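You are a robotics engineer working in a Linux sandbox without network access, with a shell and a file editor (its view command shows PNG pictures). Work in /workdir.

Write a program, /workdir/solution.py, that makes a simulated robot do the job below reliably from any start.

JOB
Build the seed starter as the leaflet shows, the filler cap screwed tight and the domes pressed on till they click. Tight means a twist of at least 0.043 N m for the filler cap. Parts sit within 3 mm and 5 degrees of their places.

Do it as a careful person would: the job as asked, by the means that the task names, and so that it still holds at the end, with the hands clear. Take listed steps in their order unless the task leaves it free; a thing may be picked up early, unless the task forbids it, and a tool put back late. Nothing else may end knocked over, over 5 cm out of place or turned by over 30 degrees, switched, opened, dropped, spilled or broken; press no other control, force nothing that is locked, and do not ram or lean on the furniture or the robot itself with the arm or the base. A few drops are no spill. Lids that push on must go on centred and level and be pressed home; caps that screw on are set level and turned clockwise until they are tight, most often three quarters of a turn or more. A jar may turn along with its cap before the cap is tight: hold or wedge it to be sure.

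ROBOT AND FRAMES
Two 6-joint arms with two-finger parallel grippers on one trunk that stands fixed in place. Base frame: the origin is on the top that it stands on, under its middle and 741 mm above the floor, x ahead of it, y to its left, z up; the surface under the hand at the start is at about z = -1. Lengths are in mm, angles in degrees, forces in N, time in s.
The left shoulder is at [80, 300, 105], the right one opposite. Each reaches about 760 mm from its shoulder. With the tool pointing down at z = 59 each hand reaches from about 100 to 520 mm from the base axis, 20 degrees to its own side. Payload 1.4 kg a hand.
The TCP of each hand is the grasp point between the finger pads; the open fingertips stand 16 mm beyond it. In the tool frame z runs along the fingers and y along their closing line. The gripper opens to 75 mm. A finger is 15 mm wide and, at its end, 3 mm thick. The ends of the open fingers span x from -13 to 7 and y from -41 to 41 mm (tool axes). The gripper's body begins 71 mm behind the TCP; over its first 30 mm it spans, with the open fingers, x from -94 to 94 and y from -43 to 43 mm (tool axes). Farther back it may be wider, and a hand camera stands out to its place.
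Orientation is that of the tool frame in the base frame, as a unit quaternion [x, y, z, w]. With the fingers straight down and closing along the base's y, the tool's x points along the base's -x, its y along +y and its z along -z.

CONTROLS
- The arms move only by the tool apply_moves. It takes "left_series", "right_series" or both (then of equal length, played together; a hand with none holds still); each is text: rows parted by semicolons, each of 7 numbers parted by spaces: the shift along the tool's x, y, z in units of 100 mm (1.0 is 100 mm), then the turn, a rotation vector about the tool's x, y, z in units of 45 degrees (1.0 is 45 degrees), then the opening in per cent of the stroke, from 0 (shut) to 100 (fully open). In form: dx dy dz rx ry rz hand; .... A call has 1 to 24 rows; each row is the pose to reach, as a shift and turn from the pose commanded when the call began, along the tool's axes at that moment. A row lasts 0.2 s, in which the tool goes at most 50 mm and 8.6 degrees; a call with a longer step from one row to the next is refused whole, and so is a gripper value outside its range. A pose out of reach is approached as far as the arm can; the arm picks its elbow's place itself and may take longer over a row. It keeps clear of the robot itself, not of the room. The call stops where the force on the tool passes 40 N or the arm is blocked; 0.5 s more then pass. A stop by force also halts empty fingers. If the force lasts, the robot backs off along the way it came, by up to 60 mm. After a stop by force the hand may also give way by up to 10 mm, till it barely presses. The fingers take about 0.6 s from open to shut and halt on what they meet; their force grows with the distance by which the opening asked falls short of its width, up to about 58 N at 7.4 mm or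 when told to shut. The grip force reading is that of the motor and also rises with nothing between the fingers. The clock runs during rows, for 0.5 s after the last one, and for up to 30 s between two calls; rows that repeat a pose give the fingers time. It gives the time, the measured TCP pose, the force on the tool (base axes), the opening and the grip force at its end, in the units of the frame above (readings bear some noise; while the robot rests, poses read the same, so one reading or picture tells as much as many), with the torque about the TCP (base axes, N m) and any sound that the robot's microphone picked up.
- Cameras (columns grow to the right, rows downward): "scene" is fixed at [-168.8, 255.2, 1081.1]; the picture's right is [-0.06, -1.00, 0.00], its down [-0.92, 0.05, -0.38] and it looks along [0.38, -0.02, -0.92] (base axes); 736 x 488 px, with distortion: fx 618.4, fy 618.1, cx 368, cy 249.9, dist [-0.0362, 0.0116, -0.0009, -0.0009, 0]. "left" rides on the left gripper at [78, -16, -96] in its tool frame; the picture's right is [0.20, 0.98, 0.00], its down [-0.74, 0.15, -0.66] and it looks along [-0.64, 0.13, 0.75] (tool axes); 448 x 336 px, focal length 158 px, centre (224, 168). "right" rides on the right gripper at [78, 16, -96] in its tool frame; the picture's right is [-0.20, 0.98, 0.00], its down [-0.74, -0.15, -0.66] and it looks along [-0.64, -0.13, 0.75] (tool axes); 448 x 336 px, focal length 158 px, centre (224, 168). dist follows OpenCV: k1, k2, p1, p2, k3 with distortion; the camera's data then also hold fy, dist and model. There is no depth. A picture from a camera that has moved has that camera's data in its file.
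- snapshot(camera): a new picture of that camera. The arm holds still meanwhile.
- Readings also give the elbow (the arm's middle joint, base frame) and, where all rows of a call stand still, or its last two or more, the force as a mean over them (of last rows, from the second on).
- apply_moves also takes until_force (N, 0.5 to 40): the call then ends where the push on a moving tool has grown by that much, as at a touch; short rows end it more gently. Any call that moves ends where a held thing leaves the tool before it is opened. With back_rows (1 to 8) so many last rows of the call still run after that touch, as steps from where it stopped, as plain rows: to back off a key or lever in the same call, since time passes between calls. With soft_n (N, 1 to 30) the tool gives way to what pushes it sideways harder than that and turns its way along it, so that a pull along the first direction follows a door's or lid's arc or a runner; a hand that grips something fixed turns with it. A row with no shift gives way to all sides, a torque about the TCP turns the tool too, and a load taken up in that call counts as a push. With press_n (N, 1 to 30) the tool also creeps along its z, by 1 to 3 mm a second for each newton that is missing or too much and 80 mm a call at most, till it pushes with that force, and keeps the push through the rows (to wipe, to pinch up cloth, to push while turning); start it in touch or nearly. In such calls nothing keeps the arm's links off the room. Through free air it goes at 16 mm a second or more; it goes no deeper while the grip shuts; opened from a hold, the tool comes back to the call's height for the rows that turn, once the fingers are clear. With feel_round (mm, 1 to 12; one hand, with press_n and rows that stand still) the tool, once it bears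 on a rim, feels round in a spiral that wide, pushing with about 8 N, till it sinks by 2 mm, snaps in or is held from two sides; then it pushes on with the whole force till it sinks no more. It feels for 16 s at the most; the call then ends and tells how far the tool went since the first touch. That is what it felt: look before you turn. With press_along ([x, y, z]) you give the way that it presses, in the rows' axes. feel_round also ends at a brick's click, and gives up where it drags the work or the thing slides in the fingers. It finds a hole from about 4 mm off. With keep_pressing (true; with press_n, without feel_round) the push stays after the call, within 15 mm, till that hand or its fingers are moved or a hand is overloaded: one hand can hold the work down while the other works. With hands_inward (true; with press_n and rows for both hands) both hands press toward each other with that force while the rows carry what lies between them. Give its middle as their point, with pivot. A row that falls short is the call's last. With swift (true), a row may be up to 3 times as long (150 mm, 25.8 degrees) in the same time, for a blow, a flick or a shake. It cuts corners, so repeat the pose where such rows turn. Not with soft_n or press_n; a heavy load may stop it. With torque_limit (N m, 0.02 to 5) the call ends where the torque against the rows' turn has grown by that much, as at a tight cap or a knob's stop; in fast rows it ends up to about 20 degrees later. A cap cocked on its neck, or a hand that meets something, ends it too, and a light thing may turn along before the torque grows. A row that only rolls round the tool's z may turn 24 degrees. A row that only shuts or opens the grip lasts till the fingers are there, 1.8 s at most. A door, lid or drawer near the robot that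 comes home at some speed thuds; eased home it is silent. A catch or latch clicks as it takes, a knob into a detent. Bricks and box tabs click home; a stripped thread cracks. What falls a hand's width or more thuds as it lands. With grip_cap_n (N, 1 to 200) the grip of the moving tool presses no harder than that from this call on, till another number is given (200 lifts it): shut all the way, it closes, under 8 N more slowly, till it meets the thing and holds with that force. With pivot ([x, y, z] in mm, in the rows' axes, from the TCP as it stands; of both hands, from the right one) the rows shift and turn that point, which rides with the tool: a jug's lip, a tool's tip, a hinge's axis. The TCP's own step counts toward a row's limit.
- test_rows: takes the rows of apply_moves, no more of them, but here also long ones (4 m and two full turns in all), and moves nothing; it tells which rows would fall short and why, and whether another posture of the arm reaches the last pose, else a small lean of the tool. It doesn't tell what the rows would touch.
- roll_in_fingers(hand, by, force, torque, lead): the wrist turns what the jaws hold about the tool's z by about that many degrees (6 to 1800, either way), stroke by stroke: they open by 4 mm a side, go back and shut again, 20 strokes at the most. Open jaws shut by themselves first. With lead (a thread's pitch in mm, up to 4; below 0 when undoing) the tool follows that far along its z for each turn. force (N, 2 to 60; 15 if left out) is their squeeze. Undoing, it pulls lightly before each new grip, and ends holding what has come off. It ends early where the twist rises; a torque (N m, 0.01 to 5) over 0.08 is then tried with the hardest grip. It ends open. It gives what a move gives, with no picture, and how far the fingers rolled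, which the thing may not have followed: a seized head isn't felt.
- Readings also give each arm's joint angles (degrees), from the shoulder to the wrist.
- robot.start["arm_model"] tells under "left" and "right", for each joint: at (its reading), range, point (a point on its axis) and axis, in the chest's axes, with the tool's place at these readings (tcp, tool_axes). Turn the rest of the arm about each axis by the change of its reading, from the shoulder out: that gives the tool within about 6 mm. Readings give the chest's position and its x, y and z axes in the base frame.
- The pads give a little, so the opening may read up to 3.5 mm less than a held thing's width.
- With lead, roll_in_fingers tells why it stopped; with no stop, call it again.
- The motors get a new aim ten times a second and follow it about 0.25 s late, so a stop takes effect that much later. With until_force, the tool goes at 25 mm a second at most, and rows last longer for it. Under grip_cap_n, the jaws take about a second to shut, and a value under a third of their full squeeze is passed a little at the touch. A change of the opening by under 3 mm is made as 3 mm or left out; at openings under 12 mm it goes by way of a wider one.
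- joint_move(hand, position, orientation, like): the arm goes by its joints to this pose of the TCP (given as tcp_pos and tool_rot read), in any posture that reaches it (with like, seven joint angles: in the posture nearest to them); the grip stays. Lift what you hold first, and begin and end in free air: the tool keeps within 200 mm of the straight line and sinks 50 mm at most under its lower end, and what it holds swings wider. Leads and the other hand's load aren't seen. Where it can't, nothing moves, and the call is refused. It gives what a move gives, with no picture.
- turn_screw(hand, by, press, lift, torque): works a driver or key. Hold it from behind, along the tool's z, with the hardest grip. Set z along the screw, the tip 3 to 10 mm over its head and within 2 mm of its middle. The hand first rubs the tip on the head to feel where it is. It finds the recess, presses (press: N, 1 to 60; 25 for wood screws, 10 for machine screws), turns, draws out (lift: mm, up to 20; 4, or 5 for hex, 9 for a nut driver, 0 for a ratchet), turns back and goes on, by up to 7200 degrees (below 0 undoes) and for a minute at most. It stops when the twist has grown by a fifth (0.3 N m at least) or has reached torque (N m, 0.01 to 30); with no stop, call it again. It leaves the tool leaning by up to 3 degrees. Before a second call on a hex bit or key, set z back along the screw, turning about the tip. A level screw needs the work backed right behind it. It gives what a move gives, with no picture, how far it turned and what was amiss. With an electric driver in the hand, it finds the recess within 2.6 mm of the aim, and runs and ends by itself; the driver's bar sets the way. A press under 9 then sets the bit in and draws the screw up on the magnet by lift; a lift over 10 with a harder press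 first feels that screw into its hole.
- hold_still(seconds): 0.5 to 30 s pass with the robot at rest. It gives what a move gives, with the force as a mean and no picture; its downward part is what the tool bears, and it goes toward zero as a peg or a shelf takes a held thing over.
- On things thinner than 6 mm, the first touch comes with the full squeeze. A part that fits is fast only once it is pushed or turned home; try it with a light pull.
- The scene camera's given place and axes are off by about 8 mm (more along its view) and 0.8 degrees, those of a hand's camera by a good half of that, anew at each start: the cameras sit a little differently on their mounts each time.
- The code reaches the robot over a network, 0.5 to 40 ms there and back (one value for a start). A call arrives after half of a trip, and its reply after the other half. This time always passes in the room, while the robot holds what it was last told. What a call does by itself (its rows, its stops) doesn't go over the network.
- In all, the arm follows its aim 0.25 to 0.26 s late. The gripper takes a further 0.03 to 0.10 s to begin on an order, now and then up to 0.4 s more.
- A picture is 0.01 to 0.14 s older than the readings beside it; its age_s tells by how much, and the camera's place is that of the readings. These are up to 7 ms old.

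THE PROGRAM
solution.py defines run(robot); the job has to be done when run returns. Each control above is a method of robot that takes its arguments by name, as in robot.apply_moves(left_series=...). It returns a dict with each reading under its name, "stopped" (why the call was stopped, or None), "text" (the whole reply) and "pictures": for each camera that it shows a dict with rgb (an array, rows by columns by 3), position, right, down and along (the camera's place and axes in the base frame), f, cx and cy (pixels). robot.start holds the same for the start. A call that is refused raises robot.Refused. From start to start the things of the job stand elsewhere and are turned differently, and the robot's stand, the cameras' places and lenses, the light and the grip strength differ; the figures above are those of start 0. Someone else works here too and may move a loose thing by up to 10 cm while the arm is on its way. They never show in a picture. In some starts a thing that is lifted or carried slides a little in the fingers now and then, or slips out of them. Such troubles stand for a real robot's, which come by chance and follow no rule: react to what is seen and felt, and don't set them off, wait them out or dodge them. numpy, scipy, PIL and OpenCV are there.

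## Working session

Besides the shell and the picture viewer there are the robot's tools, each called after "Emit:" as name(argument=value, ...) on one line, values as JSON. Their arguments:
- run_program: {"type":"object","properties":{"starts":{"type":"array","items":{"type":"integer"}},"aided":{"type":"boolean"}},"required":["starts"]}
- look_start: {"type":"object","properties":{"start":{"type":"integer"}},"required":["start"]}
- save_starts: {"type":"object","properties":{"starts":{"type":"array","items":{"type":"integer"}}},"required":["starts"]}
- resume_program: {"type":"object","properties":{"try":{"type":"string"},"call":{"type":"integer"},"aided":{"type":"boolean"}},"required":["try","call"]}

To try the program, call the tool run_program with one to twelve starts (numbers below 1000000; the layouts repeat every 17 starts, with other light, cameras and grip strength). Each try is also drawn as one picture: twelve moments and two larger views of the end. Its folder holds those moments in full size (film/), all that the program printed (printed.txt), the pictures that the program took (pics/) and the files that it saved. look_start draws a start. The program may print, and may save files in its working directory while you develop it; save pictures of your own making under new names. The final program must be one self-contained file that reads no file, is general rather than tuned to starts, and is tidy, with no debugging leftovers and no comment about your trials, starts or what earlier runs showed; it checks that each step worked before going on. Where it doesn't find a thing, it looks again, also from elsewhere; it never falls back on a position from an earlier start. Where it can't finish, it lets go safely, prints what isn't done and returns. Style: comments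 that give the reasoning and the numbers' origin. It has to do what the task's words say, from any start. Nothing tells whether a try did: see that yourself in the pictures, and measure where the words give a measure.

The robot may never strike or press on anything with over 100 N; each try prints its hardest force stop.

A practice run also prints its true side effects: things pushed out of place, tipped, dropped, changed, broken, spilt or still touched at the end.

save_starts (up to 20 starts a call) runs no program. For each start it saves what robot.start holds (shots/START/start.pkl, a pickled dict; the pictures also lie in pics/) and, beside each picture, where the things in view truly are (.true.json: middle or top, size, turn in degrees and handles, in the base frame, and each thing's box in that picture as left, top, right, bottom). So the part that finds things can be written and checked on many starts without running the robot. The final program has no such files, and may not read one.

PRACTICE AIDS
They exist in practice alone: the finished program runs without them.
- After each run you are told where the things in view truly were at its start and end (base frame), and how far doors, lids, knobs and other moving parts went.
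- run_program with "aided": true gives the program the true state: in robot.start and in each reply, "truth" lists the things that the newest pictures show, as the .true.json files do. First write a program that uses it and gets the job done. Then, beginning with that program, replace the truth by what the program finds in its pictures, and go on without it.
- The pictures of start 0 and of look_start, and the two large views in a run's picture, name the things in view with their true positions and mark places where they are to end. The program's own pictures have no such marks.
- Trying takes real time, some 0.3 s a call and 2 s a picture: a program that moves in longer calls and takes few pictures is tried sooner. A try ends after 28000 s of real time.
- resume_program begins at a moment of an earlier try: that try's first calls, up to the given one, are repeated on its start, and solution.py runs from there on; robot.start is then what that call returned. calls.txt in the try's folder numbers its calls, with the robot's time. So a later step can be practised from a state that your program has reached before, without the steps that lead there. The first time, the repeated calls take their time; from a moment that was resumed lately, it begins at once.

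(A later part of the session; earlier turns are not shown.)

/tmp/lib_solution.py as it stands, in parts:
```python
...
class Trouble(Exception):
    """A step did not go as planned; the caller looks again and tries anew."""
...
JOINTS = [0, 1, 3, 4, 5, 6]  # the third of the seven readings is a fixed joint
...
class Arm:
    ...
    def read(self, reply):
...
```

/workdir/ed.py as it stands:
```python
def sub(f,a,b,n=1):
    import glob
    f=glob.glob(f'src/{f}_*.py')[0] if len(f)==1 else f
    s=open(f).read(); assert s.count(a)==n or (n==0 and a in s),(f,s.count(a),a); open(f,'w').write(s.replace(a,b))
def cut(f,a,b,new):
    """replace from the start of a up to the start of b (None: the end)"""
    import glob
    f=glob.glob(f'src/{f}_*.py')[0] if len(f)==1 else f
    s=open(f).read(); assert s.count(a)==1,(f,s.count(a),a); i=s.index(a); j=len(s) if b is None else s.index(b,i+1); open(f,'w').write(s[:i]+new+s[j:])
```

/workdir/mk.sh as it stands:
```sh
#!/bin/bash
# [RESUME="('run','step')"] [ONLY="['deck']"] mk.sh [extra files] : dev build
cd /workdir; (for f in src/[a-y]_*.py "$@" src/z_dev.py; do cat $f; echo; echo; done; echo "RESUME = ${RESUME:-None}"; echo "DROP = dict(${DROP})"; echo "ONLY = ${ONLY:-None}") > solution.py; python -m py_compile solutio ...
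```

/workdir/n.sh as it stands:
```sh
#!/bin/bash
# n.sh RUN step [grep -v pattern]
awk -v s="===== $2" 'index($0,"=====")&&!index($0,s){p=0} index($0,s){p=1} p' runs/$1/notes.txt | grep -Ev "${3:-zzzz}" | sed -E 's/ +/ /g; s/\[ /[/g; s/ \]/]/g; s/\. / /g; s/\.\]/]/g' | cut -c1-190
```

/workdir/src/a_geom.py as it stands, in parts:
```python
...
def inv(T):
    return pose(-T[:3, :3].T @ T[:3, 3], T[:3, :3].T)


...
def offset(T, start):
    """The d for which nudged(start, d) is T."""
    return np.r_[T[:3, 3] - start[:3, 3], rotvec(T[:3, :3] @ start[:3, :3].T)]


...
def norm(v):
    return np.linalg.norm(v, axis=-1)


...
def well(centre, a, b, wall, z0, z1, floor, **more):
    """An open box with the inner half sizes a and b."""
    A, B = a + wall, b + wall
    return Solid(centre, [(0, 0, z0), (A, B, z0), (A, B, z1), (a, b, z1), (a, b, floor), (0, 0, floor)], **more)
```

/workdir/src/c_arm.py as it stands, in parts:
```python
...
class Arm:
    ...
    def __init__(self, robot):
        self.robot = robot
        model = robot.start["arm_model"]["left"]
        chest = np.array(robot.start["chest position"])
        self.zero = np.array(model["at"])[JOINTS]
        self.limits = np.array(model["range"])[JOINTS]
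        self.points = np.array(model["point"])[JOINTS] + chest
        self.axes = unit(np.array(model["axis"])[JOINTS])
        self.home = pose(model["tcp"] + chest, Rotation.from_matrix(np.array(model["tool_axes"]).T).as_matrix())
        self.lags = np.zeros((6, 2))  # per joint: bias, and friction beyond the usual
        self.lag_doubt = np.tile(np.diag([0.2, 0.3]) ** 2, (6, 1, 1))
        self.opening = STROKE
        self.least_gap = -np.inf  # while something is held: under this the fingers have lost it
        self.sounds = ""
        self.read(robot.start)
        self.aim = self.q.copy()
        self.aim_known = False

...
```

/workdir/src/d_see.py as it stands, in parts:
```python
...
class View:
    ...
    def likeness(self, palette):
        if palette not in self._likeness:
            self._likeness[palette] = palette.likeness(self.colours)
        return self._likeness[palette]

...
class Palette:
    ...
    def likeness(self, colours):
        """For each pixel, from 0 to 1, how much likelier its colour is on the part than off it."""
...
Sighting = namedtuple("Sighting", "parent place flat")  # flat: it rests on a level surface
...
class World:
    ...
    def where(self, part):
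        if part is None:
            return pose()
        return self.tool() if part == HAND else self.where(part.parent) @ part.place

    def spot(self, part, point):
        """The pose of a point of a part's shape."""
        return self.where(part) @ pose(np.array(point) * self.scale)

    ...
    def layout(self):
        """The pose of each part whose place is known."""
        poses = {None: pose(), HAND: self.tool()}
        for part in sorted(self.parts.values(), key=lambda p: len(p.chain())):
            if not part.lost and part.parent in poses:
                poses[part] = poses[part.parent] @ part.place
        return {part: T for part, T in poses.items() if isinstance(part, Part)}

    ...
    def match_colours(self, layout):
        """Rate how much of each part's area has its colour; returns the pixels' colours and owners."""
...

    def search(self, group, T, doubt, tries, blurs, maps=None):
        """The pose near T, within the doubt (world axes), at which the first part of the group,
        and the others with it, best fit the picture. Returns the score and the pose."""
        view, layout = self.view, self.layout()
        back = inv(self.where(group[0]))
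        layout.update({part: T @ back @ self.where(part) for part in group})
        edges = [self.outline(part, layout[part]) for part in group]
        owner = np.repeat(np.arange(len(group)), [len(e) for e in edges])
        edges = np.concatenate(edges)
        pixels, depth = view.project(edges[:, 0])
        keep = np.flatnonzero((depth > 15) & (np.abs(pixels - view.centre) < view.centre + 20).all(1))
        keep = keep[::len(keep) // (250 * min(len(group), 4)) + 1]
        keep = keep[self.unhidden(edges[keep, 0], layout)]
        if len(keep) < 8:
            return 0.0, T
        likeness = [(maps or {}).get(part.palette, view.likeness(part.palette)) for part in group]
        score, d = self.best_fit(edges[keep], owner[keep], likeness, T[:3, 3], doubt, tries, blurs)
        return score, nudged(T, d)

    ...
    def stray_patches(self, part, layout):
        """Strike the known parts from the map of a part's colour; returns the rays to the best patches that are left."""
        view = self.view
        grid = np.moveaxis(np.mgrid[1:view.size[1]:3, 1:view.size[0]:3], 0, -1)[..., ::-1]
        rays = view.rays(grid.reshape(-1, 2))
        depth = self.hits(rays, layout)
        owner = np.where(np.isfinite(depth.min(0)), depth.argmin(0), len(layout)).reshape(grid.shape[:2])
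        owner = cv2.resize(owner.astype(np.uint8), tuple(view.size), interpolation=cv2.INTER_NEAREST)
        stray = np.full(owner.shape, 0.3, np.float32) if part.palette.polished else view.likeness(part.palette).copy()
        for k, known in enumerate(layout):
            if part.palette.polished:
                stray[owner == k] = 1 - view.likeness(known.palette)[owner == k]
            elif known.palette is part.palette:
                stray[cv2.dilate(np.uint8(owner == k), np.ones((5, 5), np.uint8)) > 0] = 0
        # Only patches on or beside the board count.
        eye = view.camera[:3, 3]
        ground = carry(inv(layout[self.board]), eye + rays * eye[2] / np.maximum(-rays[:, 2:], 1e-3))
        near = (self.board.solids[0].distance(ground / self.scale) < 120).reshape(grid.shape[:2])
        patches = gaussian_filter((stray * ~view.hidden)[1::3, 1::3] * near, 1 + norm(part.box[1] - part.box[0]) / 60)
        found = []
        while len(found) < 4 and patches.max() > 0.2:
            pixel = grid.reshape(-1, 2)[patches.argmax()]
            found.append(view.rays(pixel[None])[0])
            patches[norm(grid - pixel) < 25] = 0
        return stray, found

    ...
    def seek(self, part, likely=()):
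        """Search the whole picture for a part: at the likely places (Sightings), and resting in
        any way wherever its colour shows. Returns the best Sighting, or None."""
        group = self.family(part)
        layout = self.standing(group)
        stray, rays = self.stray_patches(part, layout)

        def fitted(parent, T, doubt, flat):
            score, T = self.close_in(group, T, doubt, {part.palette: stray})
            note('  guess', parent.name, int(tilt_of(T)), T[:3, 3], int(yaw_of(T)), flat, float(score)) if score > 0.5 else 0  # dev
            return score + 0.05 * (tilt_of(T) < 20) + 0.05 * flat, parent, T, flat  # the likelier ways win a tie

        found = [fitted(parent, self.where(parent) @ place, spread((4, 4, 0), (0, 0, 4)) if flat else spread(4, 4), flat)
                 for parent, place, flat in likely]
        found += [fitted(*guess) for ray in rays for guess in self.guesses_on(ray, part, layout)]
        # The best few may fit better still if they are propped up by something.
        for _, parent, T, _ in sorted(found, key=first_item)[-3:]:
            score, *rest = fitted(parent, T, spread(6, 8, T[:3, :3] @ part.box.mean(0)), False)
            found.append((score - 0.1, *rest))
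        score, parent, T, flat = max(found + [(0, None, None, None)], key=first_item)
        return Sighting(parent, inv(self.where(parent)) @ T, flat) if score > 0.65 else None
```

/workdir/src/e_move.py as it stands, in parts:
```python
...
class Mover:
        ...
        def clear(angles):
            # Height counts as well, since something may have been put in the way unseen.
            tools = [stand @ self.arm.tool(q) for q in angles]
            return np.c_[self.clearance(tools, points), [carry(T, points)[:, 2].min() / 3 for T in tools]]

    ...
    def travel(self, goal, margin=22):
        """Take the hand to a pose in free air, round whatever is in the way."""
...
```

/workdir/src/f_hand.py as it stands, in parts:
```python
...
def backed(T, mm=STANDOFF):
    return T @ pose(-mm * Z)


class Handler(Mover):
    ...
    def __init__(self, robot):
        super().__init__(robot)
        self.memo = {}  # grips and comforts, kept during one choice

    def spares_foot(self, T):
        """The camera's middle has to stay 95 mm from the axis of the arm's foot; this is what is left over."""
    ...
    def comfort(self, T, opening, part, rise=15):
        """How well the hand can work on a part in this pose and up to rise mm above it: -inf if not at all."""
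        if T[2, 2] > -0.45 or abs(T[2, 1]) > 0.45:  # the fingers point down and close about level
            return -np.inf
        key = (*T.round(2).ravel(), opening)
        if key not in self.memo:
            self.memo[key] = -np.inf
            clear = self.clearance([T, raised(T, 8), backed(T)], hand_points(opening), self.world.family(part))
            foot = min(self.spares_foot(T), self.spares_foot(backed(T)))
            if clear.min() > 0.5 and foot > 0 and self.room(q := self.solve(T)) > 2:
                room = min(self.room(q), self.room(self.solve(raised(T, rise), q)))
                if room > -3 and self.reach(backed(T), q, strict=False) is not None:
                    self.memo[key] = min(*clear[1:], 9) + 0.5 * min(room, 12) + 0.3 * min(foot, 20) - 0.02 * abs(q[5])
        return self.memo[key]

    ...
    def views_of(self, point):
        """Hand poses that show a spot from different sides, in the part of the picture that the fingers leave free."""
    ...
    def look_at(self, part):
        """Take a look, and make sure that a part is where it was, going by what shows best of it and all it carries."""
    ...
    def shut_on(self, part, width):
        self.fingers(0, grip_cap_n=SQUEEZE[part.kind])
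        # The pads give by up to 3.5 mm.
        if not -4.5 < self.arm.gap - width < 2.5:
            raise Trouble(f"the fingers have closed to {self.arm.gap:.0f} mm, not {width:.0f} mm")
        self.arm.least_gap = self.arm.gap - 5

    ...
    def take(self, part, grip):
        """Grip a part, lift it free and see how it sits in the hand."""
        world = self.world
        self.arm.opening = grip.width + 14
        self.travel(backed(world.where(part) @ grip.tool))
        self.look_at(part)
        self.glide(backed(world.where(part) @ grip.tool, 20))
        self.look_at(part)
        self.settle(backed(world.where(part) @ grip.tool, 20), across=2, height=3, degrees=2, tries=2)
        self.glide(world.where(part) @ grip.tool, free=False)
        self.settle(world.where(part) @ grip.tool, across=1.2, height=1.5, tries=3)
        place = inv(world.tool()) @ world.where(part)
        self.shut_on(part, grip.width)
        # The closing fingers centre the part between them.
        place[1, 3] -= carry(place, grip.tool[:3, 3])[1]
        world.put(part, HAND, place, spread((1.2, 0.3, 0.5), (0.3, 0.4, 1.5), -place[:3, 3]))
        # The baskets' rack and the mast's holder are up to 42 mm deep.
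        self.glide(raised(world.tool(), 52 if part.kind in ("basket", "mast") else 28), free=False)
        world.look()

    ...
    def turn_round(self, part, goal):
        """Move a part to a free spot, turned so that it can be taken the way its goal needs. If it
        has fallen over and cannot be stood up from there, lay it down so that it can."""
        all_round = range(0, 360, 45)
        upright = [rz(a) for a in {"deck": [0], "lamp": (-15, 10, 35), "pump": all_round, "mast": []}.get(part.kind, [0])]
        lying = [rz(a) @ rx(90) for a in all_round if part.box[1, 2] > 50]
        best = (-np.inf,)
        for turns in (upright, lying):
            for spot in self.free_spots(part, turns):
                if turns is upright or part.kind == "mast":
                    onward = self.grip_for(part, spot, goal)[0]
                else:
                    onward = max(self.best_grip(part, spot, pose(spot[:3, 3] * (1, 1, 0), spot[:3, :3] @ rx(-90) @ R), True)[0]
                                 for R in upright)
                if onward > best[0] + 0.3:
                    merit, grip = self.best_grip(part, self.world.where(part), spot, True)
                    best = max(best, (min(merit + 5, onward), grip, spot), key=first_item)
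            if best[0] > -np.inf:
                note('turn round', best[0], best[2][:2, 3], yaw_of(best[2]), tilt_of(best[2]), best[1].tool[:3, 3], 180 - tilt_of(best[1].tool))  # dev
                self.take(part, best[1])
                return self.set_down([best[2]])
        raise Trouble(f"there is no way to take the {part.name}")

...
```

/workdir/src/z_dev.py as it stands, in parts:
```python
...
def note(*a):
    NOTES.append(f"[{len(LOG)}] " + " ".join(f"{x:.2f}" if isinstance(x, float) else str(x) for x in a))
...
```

```bash
cd /workdir && cat rp.py t9.py t10.py dry.py st.py | cut -c1-260; ./n.sh 024_start34 pump 'guess|settle' | head -70
```

```text
"""replay of the looks of a run from a step's checkpoint on"""
from dev import *
from ov import load
import zlib
S=lib()
def replay(run,step=None):
    start,L=load(run); r=Fake(start); b=S.Builder(r); w,a=b.world,b.arm; first=0
    if step:
        ST=pickle.load(open(f'runs/{run}/state.pkl','rb'))[1]; first,blob=ST[step]; s=pickle.loads(zlib.decompress(blob))
        if L[0]['name']!='joint_move': first-=min(v[0] for v in ST.values())
        vars(a).update(s['arm']); vars(w).update(s['world']); vars(b).update(s['job'])
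        for n,(v,parent,pal) in s['parts'].items():
            p=w.parts[n]; vars(p).update(v); p.parent=w.parts.get(parent,parent); vars(p.palette).update(pal)
    n=sum(x['name']=='snapshot' for x in L[:first])
    for x in L[first:]:
        if x['name']!='snapshot': a.read(x['o']); continue
        for e in x['events']:
            if e[0]=='put': w.put(w.parts[e[1]],w.parts.get(e[2],e[2]),e[3],e[4])
            else: w.loosen(w.parts[e[1]],e[2])
        for k,p in w.parts.items(): p.lost=k in x['lost']
        a.aim=x['aim']; r.next=x['o']; n+=1; w.look(*[w.parts[k] for k in x['watched']],**x['kw'])
        yield n,b,x
import sys,pickle,zlib,numpy as np
import solution as S
from solution import *
def at(run,step):
    st=pickle.load(open(f'runs/{run}/state.pkl','rb'))
    class R: start=st[0]
    b=S.Builder(R); S._restore(b,zlib.decompress(st[1][step][1])); return b
if __name__=='__main__':
  for run in sys.argv[1:]:
    b=at(run,'deck'); w=b.world; p=w.parts['deck']; seat=raised(w.spot(w.parts['tank'],(0,0,67.2)),2)
    print(run,w.scale)
    for i,(width,spot,hs,ts) in enumerate(GRIPS['deck'][1][:2]):
        for t in ts:
            for h in hs[:1]:
                g=Grip(hand_pose(np.array(spot)*w.scale+FINGERTIP*Z,h,t),width*w.scale)
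                o=[]
                for T,op in((w.where(p)@g.tool,g.width+14),(seat@g.tool,g.width+8)):
                    o+=[round(b.comfort(T,op,p),1),b.clearance([T],hand_points(op),[p]),round(min(b.spares_foot(T),b.spares_foot(backed(T)))),round(b.room(b.solve(T)))]
                print(i,t,h,*o)
from rp import *
import time
G=[]
S.note=lambda *a: G.append(a) if 'guess' in a[0] else 0
run,step=sys.argv[1:3]; N=list(map(int,sys.argv[3:]))
for n,b,x in replay(run,step):
    if n in N:
        w=b.world; p=w.parts[step]; G.clear(); t=time.time(); s=w.seek(p)
        print(n,f'{time.time()-t:.0f}s',s and (S.carry(w.where(s.parent)@s.place,p.box.mean(0)*w.scale).round(0),int(S.tilt_of(s.place)),int(S.yaw_of(s.place)),s.flat),[(g[2],round(g[-1],2)) for g in sorted(G,key=lambda g:-g[-1])[:6]])
    if n>=max(N): break
"""dry run of the planner on an ideal arm"""
import sys,time,pickle,numpy as np
import solution as S
from ov import load
start=load('015_start1')[0]; lay=np.load('layouts.npy')
class Offline:
    Refused=KeyError
    def __init__(s): s.start=start; s.a=S.Arm(s); s.q=s.a.q.copy(); s.aim=s.q.copy(); s.gap=75; s.rows=0
    def go(s,aim):
        s.aim=aim; l=s.a.lag(s.q,1); s.q=np.clip(s.q,aim-l,aim+l)
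    def reply(s):
        T=s.a.tool(s.q)
        return {'left_joint angles':np.insert(s.q,2,0),'left_tcp_pos':T[:3,3],'left_tool_rot':S.Rotation.from_matrix(T[:3,:3]).as_quat(),'left_finger_gap':s.gap,'left_force':[0,0,0],'left_moment':[0,0,0],'stopped':None}
    def joint_move(s,like,**k): s.go(np.array(like)[S.JOINTS]); return s.reply()
    def apply_moves(s,left_series,**k):
        T=s.a.tool(s.aim)
        for r in left_series.split(';'):
            v=np.array(r.split(),float); s.go(s.a.solve(T@S.pose(v[:3]*100,S.turn(np.radians(v[3:6]*45))),s.aim)); s.rows+=1
        s.gap=max(v[6]*.75,W[0] if v[6]==0 else 0)
        return s.reply()
W=[0]
_shut=S.Handler.shut_on
def shut(m,p,width): W[0]=width; _shut(m,p,width)
S.Handler.shut_on=shut
S.Builder.press=lambda *a: True
S.TIGHT=-1; S.Mover.push=lambda *a,**k: None
_la=S.Handler.look_at
def la(m,p):
    if p.kind=='cap' and p.parent is not m.world.board: p.place[2,3]=18
    _la(m,p)
S.Handler.look_at=la
def look(w,*a,first=False,**k):
    if first:
        cx,cy,z,yaw,k=L; k*=240/250; d=np.zeros(len(w.doubt)); d[42]=k-w.scale; w.shift(d)
        w.board.place=S.pose((cx,cy,0),S.rz(yaw))@S.pose((0,-11.6*k,0)); w.errors[38]=-z
    for p in w.parts.values(): p.shown=50; p.edge_match=p.colour_match=1.
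    return 1.
S.World.look=look
S.say=lambda *a: (S.note(*a), print(*a) if ':' in str(a[0]) else 0)
for s in map(int,sys.argv[1:] if __name__=='__main__' else []):
    L=lay[s]; S.LOG.clear(); S.NOTES.clear(); r=Offline(); S.run(r)
    print(s,r.rows,[n.split()[2] for n in S.NOTES if ' grip ' in n],[n for n in S.NOTES if 'turn round' in n])
    open('/tmp/notes.txt','w').write('\n'.join(S.NOTES))
import sys,re,glob
for d in sorted(sum([glob.glob(f'runs/{p}*') for p in sys.argv[1:]],[])):
    try: L=open(d+'/notes.txt').read().split('\n')
    except: continue
    out={};cur=None
    for l in L:
        m=re.search(r'===== (.*) call',l)
        if m: cur=m[1]; out.setdefault(cur,[0,0]); out[cur][1]+=1
        if '] probe' in l: out[cur][0]+=1
    print(d[5:], ' '.join(f"{k[:3]}{k[-1] if k[-1].isdigit() else ''}:{v[0]}"+('!'*(v[1]-1)) for k,v in out.items()))
[15] ===== pump call 15
[15] grip 40.88 [-46.6 8.5 110.8 61.4 90.9 -35.4]
[17] look#8 0.80 | err [-0.5 0.1 -0.3] true 218 509 38 tilt 0 yaw -94
[17] at pump 93.09 0.76 0.79
[19] look#9 0.80 | err [-0.7 -0 -0.3] true 218 509 38 tilt 0 yaw -94
[19] at pump 101.55 0.74 0.80
[23] realign pump 0.86 1.01 [3.5 1 -4 -0 0.5 -0]
[23] look#10 0.80 pump:75/0.86/0.77 | err [0.1 0.2 -1.3] true 219 509 65 tilt 0 yaw -94
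[23] in hand [0.1 -0.8 -0.7 0.2 -0.2 -0.5] 11.50
[23] dropping pump 0.73
[26] pump: let fall for practice
[28] ===== pump call 28
[30] look#11 0.80
[30] sighted cap [318.6 479.1 14.2] 89 -14 True
[32] look#12 0.81
[34] look#13 0.79
[34] sighted board [355.1 278.3 28.4] 19 -1 False
[36] look#14 0.82
[36] sighted board [360.2 274 22.1] 15 5 False
[38] look#15 0.77
[38] sighted board [354.3 279 23.2] 20 3 False
[40] look#16 0.80
[43] look#17 0.78
[45] look#18 0.79
[45] sighted board [359.2 266.2 22.8] 16 -2 False
[47] look#19 0.82
[47] sighted board [358 273.7 25.7] 19 -2 False
[49] look#20 0.76
[49] sighted board [353 273.1 34.3] 2 3 False
[51] look#21 0.81
[53] look#22 0.80
[56] look#23 0.78
[56] sighted tank [361.4 287 17.5] 11 3 False
[58] look#24 0.79
[58] sighted tank [360.9 274.3 27.1] 15 2 False
[60] look#25 0.77
[60] sighted tank [353.5 277.1 29.9] 14 4 False
[62] look#26 0.81
[62] sighted board [357.3 273.6 29.5] 15 -4 False
[62] grip 39.60 [-6.3 1 121.3 40 69.1 -8.2]
[64] realign pump 0.30 0.68 [5.4 -4.8 0.6 -2.2 -1.9 3.5]
[64] look#27 0.77 | err [5.3 -2 -9.6] true 350 270 47 tilt 19 yaw -97
[64] at pump 58.06 0.45 0.82
[66] realign pump 0.59 0.70 [2.3 -0.9 3.1 -2.3 -0.9 4.5]
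[66] look#28 0.75 | err [4.1 -1.5 -8.4] true 350 270 47 tilt 19 yaw -97
[66] at pump 54.98 0.47 0.81
[74] realign pump 0.38 0.63 [1.3 1.3 3 0.9 -0.2 -1.2]
[74] look#29 0.76 pump:73/0.55/0.73 | err [6.1 -2.8 -6.5] true 350 267 72 tilt 17 yaw -96
[74] in hand [0.4 -2.5 0.9 -0.3 -0.3 -0.7] 11.50
[76] realign pump 0.57 0.70 [-3.5 -0.2 4.9 -0.5 1.4 0.4]
[76] look#30 0.79 pump:73/0.61/0.71 | err [5.6 -0.7 -7.4] true 339 233 78 tilt 3 yaw -92
[76] at tank 492.56 0.76 0.91
[78] realign pump 0.38 0.58 [-5.8 0.4 6.5 0.2 3.9 -0.1]
[78] look#31 0.77 pump:48/0.26/0.90 | err [5.3 -0.9 -7.1] true 341 234 62 tilt 3 yaw -93
[80] realign pump 0.44 0.67 [-7 0.3 7.3 0.1 4.3 0.9]
[80] look#32 0.78 pump:51/0.34/0.90 | err [5.3 -0.5 -7.1] true 343 233 64 tilt 2 yaw -92
[82] realign pump 0.35 0.49 [-9.1 0.1 7.9 -0.4 3.4 -0.5]
[82] look#33 0.80 pump:27/0.26/0.88 | err [4.7 -0.2 -7.4] true 342 233 52 tilt 4 yaw -92
[82] probe -5.61 [-0.6 0.1 1.9]
[83] lowered 0.06 [-4.2 1 5.6]
[87] realign pump 0.45 0.53 [-2.2 1.6 -0.6 2.2 -2.1 -0.3]
[87] look#34 0.79 | err [-5 -1.2 -3.9] true 349 234 46 tilt 19 yaw -95
[87] at pump 68.94 0.51 0.84
[87] pump SEATED 0.51 0.84 [-0.4 -1.1 -0.5] 3 2.85
```

```bash
cd /workdir && cat > /tmp/q.py <<'E'
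import glob,re
for f in sorted(glob.glob('runs/02[1234]*/notes.txt')):
    L=open(f).read().split('\n')
    for i,l in enumerate(L):
        m=re.search(r'realign (.*) (-?[\d.]+) (-?[\d.]+) (\[.*\])',l)
        if not m: continue
        a,b=float(m[2]),float(m[3])
        nx=next(x for x in L[i:] if 'look#' in x)
        if m[1]+':' in nx and b>1.3*a and b-a<0.3 and b>0.45:
            print(f[5:16],m[1],a,b,re.sub(' +',' ',m[4]),'|',re.search(m[1]+r':\S+',nx)[0].split(':')[1],re.sub(' +',' ',nx.split('| err')[-1].split('true')[0]))
E
python /tmp/q.py | head -50;  ./n.sh 024_start35 yellow 'guess|settle' | head -50
```

```text
021_start22 pump 0.74 1.02 [ 2.1 2.2 -1.2 1. -0.2 -0.5] | 67/0.83/0.72  [-2.3 0.3 -1.9] 
021_start22 pump 0.35 0.49 [ 0.3 0.7 -4. 0.3 0.6 -1. ] | 59/0.30/0.60  [ 1.6 -0.2 2.9] 
021_start22 pump 0.3 0.51 [ 1.1 0.3 -3.8 1.1 -1.2 -1.2] | 43/0.20/0.50  [ 1.4 -0.3 2.4] 
021_start25 mast 0.62 0.86 [-7.7 -1.5 4.7 -0.7 4.1 2. ] | 39/0.87/0.50  [-1.4 0.7 0.2] 
021_start26 pump 0.76 1.02 [ 3.1 1.4 -3.3 -0.3 1.1 -0.2] | 71/0.85/0.74  [ 0.2 2.2 -1.1] 
021_start28 pump 0.43 0.58 [ 4.3 6.4 -3.8 4.1 -3.7 -1. ] | 61/0.54/0.62  [-1.4 -0.9 -0.2] 
021_start28 pump 0.32 0.53 [ 7.3 7. -5. 10.4 -9.4 -0.5] | 55/0.42/0.62  [-0.6 -0.1 -0.4] 
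021_start28 dome 2 0.84 1.13 [ 2.4 -2.6 -2. -1.5 -1.4 0.2] | 44/0.91/0.86  [-0.6 -2. -0.4] 
022_start24 lamp 0.63 0.83 [-2.9 -0.7 0.5 -0.1 2.5 0.2] | 223/0.70/0.60  [1.2 1. 0.9] 
022_start26 cap 0.89 1.16 [ 0.2 1.2 -0.6 -5.5 1.4 0.5] | 38/0.85/0.95  [ 0.6 -5.3 -0.6] 
022_start26 dome 1 0.67 0.94 [-0.4 -3.8 -3.7 -2.2 0.8 0.4] | 41/0.80/0.79  [-1.5 -5.9 -0.5] 
[105] ===== yellow basket call 105
[105] grip 39.99 [9.1 -16.4 132.4 65.3 89.7 41.8]
[107] look#34 0.85 | err [-0.5 -0.3 0.1] true 219 241 36 tilt 0 yaw -87
[107] at yellow basket 149.14 0.83 0.97
[109] look#35 0.85 | err [-0.7 -0.4 0.1] true 219 241 36 tilt 0 yaw -87
[109] at yellow basket 155.61 0.82 0.96
[113] realign yellow basket 0.93 1.10 [-0.2 0.3 -0 -0.9 1.6 -1.6]
[113] look#36 0.84 yellow basket:145/0.73/0.91 | err [0 -0 -1.4] true 217 242 90 tilt 0 yaw -87
[113] in hand [0.4 -0.4 0.4 0.3 0.1 -0.2] 47.80
[113] dropping yellow basket 0.44
[115] EXTRA apply_moves {'heard': 'thud'}
[116] yellow basket: let fall for practice
[118] ===== yellow basket call 118
[120] look#37 0.83
[120] sighted deck [353.4 399.5 46.8] 1 0 False
[122] look#38 0.89
[122] sighted deck [344.4 516.4 53.4] 2 0 False
[124] look#39 0.89
[126] look#40 0.88
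[126] sighted deck [348 399.2 49.6] 3 4 False
[126] yellow basket: there is no way to take the yellow basket
[128] ===== yellow basket call 128
[128] yellow basket: there is no way to take the yellow basket
[130] ===== yellow basket call 130
[130] yellow basket: there is no way to take the yellow basket
[132] ===== yellow basket call 132
[132] yellow basket: there is no way to take the yellow basket
[134] ===== yellow basket call 134
[134] yellow basket: there is no way to take the yellow basket
[136] Traceback (most recent call last): | line 2067, in run | line 1950, in run | line 2060, in <lambda> | line 1931, in do | line 2026, in _state | _pickle.PicklingError: Can't pickle <claTraceback (most recent call last):
  File "/tmp/q.py", line 8, in <module>
    nx=next(x for x in L[i:] if 'look#' in x)
StopIteration
```

```bash
cd /workdir && cat > /tmp/q.py <<'E'
import glob,re,collections
D=collections.defaultdict(list)
for f in sorted(glob.glob('runs/02[234]*/notes.txt')):
    for l in open(f):
        m=re.search(r'\] (.*) SEATED ([\d.]+) ([\d.]+)',l)
        if m: D[re.sub(r' \d|\w+ (?=basket)','',m[1])].append((float(m[2]),float(m[3])))
for k,v in D.items(): print(k,len(v),sorted(a for a,b in v)[:8],sorted(b for a,b in v)[:4])
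E
python /tmp/q.py; grep -c guess runs/024_start35/notes.txt; grep guess runs/024_start35/notes.txt | tail -22 | sed -E 's/ +/ /g'
```

```text
pump 2 [0.51, 0.79] [0.84, 0.9]
deck 1 [0.84] [0.81]
97
[76] guess board 37 [305. 431.9 38. ] -86 False 0.60
[76] guess board 8 [325. 469.6 20.6] -86 False 0.73
[76] guess board 24 [344.1 454.3 29.2] -81 False 0.67
[76] guess board 46 [337.6 448.5 49.6] -82 False 0.80
[76] guess board 12 [323.9 432.6 49.2] -88 False 0.72
[76] guess board 14 [325.1 447.9 40.7] -86 False 0.74
[76] guess board 9 [323.8 438.4 66. ] -86 False 1.13
[76] guess board 39 [336.8 448.4 45.9] -78 False 0.85
[76] guess tank 0 [320.3 437. 73.8] -87 False 1.42
[120] guess deck 1 [353.6 399. 19.9] -87 False 0.75
[122] guess deck 2 [345.1 517.2 26.5] -87 False 0.78
[122] guess deck 5 [347.9 395.6 29.5] -87 False 0.51
[122] guess deck 10 [349.2 389.4 26.3] -89 False 0.55
[124] guess deck 1 [341.6 517.9 26.3] -89 False 0.57
[124] guess deck 6 [340.9 514.7 26.6] -84 False 0.51
[126] guess deck 5 [341.9 515.6 24.1] -83 False 0.70
[126] guess deck 3 [348.3 459. 22.3] -84 False 0.70
[126] guess deck 5 [345.2 393.6 26.7] -87 False 0.66
[126] guess deck 3 [345.1 516.8 24.2] -88 False 0.65
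[126] guess deck 3 [346.4 399.9 22.7] -82 False 0.85
[126] guess deck 4 [343.4 516. 23. ] -78 False 0.64
[126] guess deck 2 [345.4 460.7 22.5] -81 False 0.83
```

```bash
cd /workdir && cat > seated.py <<'E'
import glob,re,collections,sys
D=collections.defaultdict(list)
for f in sorted(glob.glob(f'runs/{sys.argv[1]}*/notes.txt')):
    L=open(f).read().split('\n')
    for i,l in enumerate(L):
        if 'SEATED' in l:
            m=re.search(r'\] at (.*) ([\d.]+) ([\d.]+) ([\d.]+)',L[i-1])
            if m: D[re.sub(r' \d|\w+ (?=basket)','',m[1])].append((float(m[3]),float(m[4]),float(m[2])))
for k,v in D.items(): print(k,len(v),sorted(a for a,b,c in v)[:8],sorted(b for a,b,c in v)[:4],sorted(round(c) for a,b,c in v)[:4])
E
python seated.py '02[234]'
```

```text
pump 2 [0.51, 0.79] [0.84, 0.9] [65, 69]
deck 1 [0.84] [0.81] [545]
```

```bash
cd /workdir && grep -B2 '=====' runs/023_start26/notes.txt | sed -E 's/ +/ /g' | cut -c1-150 | head -24
```

```text
[13] look#6 0.81
[15] look#7 0.86
[15] ===== pump call 15
--
[46] at pump 68.15 0.62 0.86
[46] pump 0.62 0.86 [ 0.2 -0.4 -0. ] 0 0.50
[46] ===== deck call 46
--
[83] at deck 535.76 0.86 0.86
[83] deck 0.86 0.86 [-0.3 -0.2 0. ] 0 0.36
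[83] ===== cap call 83
--
[152] at cap 62.39 0.91 0.98
[152] cap [95.5 -0.5 19.1] 4.19 True
[153] ===== yellow basket call 153
--
[175] at yellow basket 143.14 0.81 0.85
[175] yellow basket 0.81 0.85 [-0.2 -0. 0. ] 0 0.20
[175] ===== purple basket call 175
--
[197] at purple basket 144.29 0.83 0.98
[197] purple basket 0.83 0.98 [ 0.2 -0.4 -0. ] 0 0.39
[197] ===== orange basket call 197
--
```

```bash
cd /workdir && cat > seated.py <<'E'
import glob,re,collections,sys
D=collections.defaultdict(list)
for f in sorted(glob.glob(f'runs/{sys.argv[1]}*/notes.txt')):
    L=open(f).read().split('\n')
    for i,l in enumerate(L):
        if re.match(r'\[\d+\] [a-z 123]+( SEATED)? [\d.]+ [\d.]+ \[.*\] \d+ [\d.]+$',l) and 'realign' not in l:
            m=re.search(r'\] at (.*) ([\d.]+) ([\d.]+) ([\d.]+)',L[i-1])
            if m: D[re.sub(r' \d|\w+ (?=basket)','',m[1])].append((float(m[3]),float(m[4]),float(m[2]),float(l.split()[-1])))
for k,v in D.items():
    c=list(zip(*v)); print(k,len(v),sorted(c[0])[:8],sorted(c[1])[:4],sorted(map(round,c[2]))[:4],sorted(c[3])[-4:])
E
python seated.py '02[234]'
```

```text
pump 6 [0.51, 0.62, 0.73, 0.76, 0.79, 0.8] [0.84, 0.86, 0.89, 0.9] [55, 61, 65, 68] [0.5, 0.54, 0.58, 2.85]
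deck 5 [0.84, 0.86, 0.87, 0.87, 0.87] [0.8, 0.81, 0.82, 0.84] [525, 536, 545, 547] [0.36, 0.36, 0.4, 0.4]
basket 12 [0.81, 0.83, 0.83, 0.83, 0.83, 0.84, 0.84, 0.85] [0.85, 0.88, 0.88, 0.93] [139, 139, 140, 141] [0.48, 0.52, 0.63, 0.94]
pellet 12 [0.78, 0.79, 0.79, 0.8, 0.81, 0.81, 0.82, 0.82] [0.69, 0.71, 0.71, 0.71] [41, 43, 43, 44] [1.12, 1.2, 1.38, 1.48]
dome 12 [0.77, 0.77, 0.79, 0.8, 0.81, 0.82, 0.82, 0.83] [0.75, 0.77, 0.78, 0.78] [52, 52, 52, 52] [0.72, 0.82, 0.91, 1.66]
mast 4 [0.78, 0.79, 0.81, 0.81] [0.5, 0.5, 0.5, 0.5] [53, 58, 60, 61] [0.06, 0.3, 0.68, 0.97]
lamp 4 [0.64, 0.69, 0.73, 0.74] [0.56, 0.61, 0.62, 0.63] [324, 340, 349, 358] [0.32, 0.43, 2.02, 2.05]
```

```bash
cd /workdir && cat > /tmp/e.py <<'E'
from ed import *
sub('c','''        self.limits = np.array(model["range"])[JOINTS]
''','''        self.limits = np.array(model["range"])[JOINTS]
        self.limits[1, 0] = -39  # leant much farther back, the arm meets the robot's trunk
''')
sub('f','''        self.memo = {}  # grips and comforts, kept during one choice
''','''        self.memo = {}  # grips and comforts, kept during one choice
        self.failed = []  # tool poses at which a grip has failed; the next try prefers another
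''')
sub('f','''                    self.memo[key] = min(*clear[1:], 9) + 0.5 * min(room, 12) + 0.3 * min(foot, 20) - 0.02 * abs(q[5])
''','''                    failures = sum(norm(offset(T, tried) * (1, 1, 1, 20, 20, 20)) < 10 for tried in self.failed)
                    self.memo[key] = (min(*clear[1:], 9) + 0.5 * min(room, 12) + 0.3 * min(foot, 20)
                                      - 0.02 * abs(q[5]) - 5 * failures)
''')
sub('f','''        self.arm.opening = grip.width + 14
        self.travel(backed(world.where(part) @ grip.tool))
''','''        self.failed.append(world.where(part) @ grip.tool)  # until it has worked
        self.arm.opening = grip.width + 14
        self.travel(backed(world.where(part) @ grip.tool))
''')
sub('f','''        self.shut_on(part, grip.width)
        # The closing''','''        self.shut_on(part, grip.width)
        self.failed.pop()
        # The closing''')
sub('f','''        raise Trouble(f"there is no way to take the {part.name}")''','''        part.lost = True  # it may not lie as it seemed to
        raise Trouble(f"there is no way to take the {part.name}")''')
sub('d','''        score, parent, T, flat = max(found + [(0, None, None, None)], key=first_item)
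        return Sighting(parent, inv(self.where(parent)) @ T, flat) if score > 0.65 else None
''','''        # An empty hole has edges much like those of its part, so the colours have to be there as well.
        for _, parent, T, flat in sorted((guess for guess in found if guess[0] > 0.65), key=first_item, reverse=True):
            self.match_colours({**layout, **self.moved_to(group, T)})
            if max(member.colour_match for member in group) > 0.3:
                return Sighting(parent, inv(self.where(parent)) @ T, flat)
        return None
''')
sub('d','''        view, layout = self.view, self.layout()
        back = inv(self.where(group[0]))
        layout.update({part: T @ back @ self.where(part) for part in group})
''','''        view, layout = self.view, {**self.layout(), **self.moved_to(group, T)}
''')
sub('d','''    def search(self, group, T, doubt, tries, blurs, maps=None):''','''    def moved_to(self, group, T):
        """The poses of a group of parts if the first were at T."""
        move = T @ inv(self.where(group[0]))
        return {part: move @ self.where(part) for part in group}

    def search(self, group, T, doubt, tries, blurs, maps=None):''')
sub('g','''        self.look_at(part)
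        note(name, 'SEATED',''','''        self.look_at(part)
        if part.edge_match < 0.6:  # a lean along the line of sight shows only from the side
            for view in self.views_of(world.spot(part, part.box.mean(0))[:3, 3])[1:3]:
                self.travel(view)
                self.look_at(part)
        note(name, 'SEATED',''')
E
PYTHONPATH=. python /tmp/e.py && ./mk.sh && python t10.py 024_start35 'yellow basket' 37 38 40; python t10.py 024_start34 pump 11 13 14; cat dev.py | head -20
```

```text
37 0s None []
38 0s None []
40 1s None [(28, 0.64), (30, 0.62), (25, 0.61)]
11 1s (array([319., 479.,  14.]), 89, -14, True) [(14, 0.71), (90, 0.69), (88, 0.68), (11, 0.62), (0, 0.59)]
13 1s (array([355., 284.,  35.]), 0, 2, True) [(18, 0.7), (20, 0.67), (95, 0.56), (0, 0.56), (0, 0.55), (90, 0.52)]
14 1s None [(13, 0.67)]
"""offline helpers"""
import glob,pickle,types,sys,cv2,numpy as np
from mont import mont
np.set_printoptions(precision=2,suppress=True,linewidth=170)
def lib(pat='src/[a-y]_*.py'):
    src='\n\n'.join(open(f).read() for f in sorted(glob.glob(pat)))
    open('/tmp/lib_solution.py','w').write(src+'\nnote=say=lambda *a: None\ndef d6(d): return np.r_[d[:3], np.degrees(d[3:])]\n')
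    sys.path.insert(0,'/tmp'); import lib_solution; return lib_solution
class Fake:
    Refused=Exception
    def __init__(s,start): s.start=start; s.next=None
    def snapshot(s,camera): return s.next
def overlay(S,w,scale=2,crop=None):
    v=w.view; im=cv2.resize(v.rgb[:,:,::-1],None,fx=scale,fy=scale,interpolation=cv2.INTER_CUBIC)
    lay=w.layout(); e,o=w.expected_edges(lay); px=v.project(e[:,0])[0]
    parts=list(lay)
    for p,k in zip(px,o):
        c=(255,255,0) if k==len(parts) else (0,0,255) if not parts[k].seen else (255,0,255) if parts[k].in_hand else (0,255,0)
        x,y=np.round((p+.5)*scale-.5).astype(int)
        if 0<=x<im.shape[1] and 0<=y<im.shape[0]: im[y,x]=c
```

```bash
cd /workdir && python t10.py 024_start34 pump 11 13 14 15 18 19 20 23 24 25 26 | cut -c1-110; cat > /tmp/e.py <<'E'
from ed import *
sub('d','''        for k, known in enumerate(layout):
            if part.palette.polished:
                stray[owner == k] = 1 - view.likeness(known.palette)[owner == k]
            elif known.palette is part.palette:
                stray[cv2.dilate(np.uint8(owner == k), np.ones((5, 5), np.uint8)) > 0] = 0
''','''        for k, known in enumerate(layout):
            area = owner == k
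            if part.palette.polished:
                stray[area] = 1 - view.likeness(known.palette)[area]
            elif known.palette is part.palette:
                stray[cv2.dilate(np.uint8(area), np.ones((5, 5), np.uint8)) > 0] = 0
            elif known is not self.board:
                stray[area] *= 1 - view.likeness(known.palette)[area]
''')
E
PYTHONPATH=. python /tmp/e.py; echo; python t10.py 024_start34 pump 11 13 14 15 18 19 20 23 24 25 26 | cut -c1-110
```

```text
11 1s (array([319., 479.,  14.]), 89, -14, True) [(14, 0.71), (90, 0.69), (88, 0.68), (11, 0.62), (0, 0.59)]
13 1s (array([355., 284.,  35.]), 0, 2, True) [(18, 0.7), (20, 0.67), (95, 0.56), (0, 0.56), (0, 0.55), (90, 0
14 1s None [(13, 0.67)]
15 1s (array([354., 282.,  35.]), 0, 4, True) [(18, 0.63), (0, 0.6), (4, 0.54), (0, 0.54)]
18 1s None [(93, 0.54), (96, 0.52)]
19 1s None [(12, 0.65), (0, 0.51)]
20 1s (array([353., 282.,  35.]), 0, 3, True) [(15, 0.64), (0, 0.59), (90, 0.51), (90, 0.51), (0, 0.5)]
23 1s (array([362., 288.,  16.]), 18, -5, False) [(18, 0.71), (14, 0.66)]
24 1s None [(14, 0.64)]
25 1s (array([353., 282.,  36.]), 0, 3, True) [(0, 0.6), (0, 0.6)]
26 1s None [(11, 0.62), (96, 0.54), (7, 0.54)]

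11 1s None [(11, 0.58)]
13 1s None [(12, 0.53)]
14 1s None []
15 1s (array([ 89., 304.,  22.]), 0, 1, True) [(2, 0.6), (0, 0.59)]
18 1s None [(95, 0.55)]
19 1s None [(80, 0.54)]
20 1s None [(87, 0.53), (90, 0.51), (90, 0.51)]
23 1s None []
24 1s None []
25 1s None [(79, 0.54), (90, 0.51), (90, 0.51)]
26 1s None []
```

```bash
cd /workdir && cat > /tmp/e.py <<'E'
from ed import *
sub('d','''            elif known is not self.board:
                stray[area] *= 1''','''            elif known.kind not in ("board", "tank", "deck"):
                stray[area] *= 1''')
E
PYTHONPATH=. python /tmp/e.py; python t10.py 024_start34 pump 11 13 15 | cut -c1-110; ./mk.sh; python dry.py 0 5 9 2>&1 | cut -c1-250
cat > final.sh <<'E'
#!/bin/bash
cd /workdir; python - <<'P'
import glob,re
src='\n\n\n'.join(open(f).read().strip('\n') for f in sorted(glob.glob('src/[a-y]_*.py')))+'\n'
src=''.join(l for l in src.splitlines(True) if not l.rstrip().endswith('# dev'))
src=re.sub(r'\n\n\n(?= )','\n\n',src)
open('solution.py','w').write(src)
P
python -m py_compile solution.py; grep -nE 'note\(|say\(|d6|tell\(' solution.py; wc -l solution.py
E
chmod +x final.sh; ./mk.sh
```

```text
11 1s None [(12, 0.62)]
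13 1s (array([355., 284.,  35.]), 0, 0, True) [(7, 0.67), (97, 0.56), (0, 0.55), (0, 0.55), (90, 0.53), (90, 0
15 1s (array([354., 282.,  35.]), 0, 5, True) [(17, 0.69), (0, 0.61), (2, 0.57), (0, 0.54)]
The seed starter is built.
198 calls 0 pics 10 s cpu 11
0 1958 ['40.85', '35.29', '41.15', '41.61', '41.07', '40.92', '41.85', '41.87', '41.92', '39.67', '40.06', '40.95', '41.21', '40.76'] ['[171] turn round 40.76 [246.3 564.5] -59.11 0.00 [-30.6 -28.3  18.5] 0.00']
The seed starter is built.
206 calls 0 pics 11 s cpu 22
5 2009 ['40.77', '35.14', '41.47', '40.82', '41.27', '40.96', '41.98', '41.88', '41.78', '40.30', '40.24', '41.03', '40.99', '40.53'] ['[178] turn round 40.53 [165.5 610.1] -50.02 0.00 [-30.6 -28.3  18.5] 0.00']
The seed starter is built.
209 calls 0 pics 12 s cpu 33
9 2062 ['40.83', '41.09', '41.39', '41.42', '41.09', '40.90', '41.82', '41.88', '41.90', '40.71', '40.25', '41.14', '41.23', '40.67'] ['[21] turn round 41.09 [187.6 454.7] -89.10 0.00 [86.6  0.5 28.2] 15.00', '[182] turn round 40.67 [214.1 567.2] -54
```

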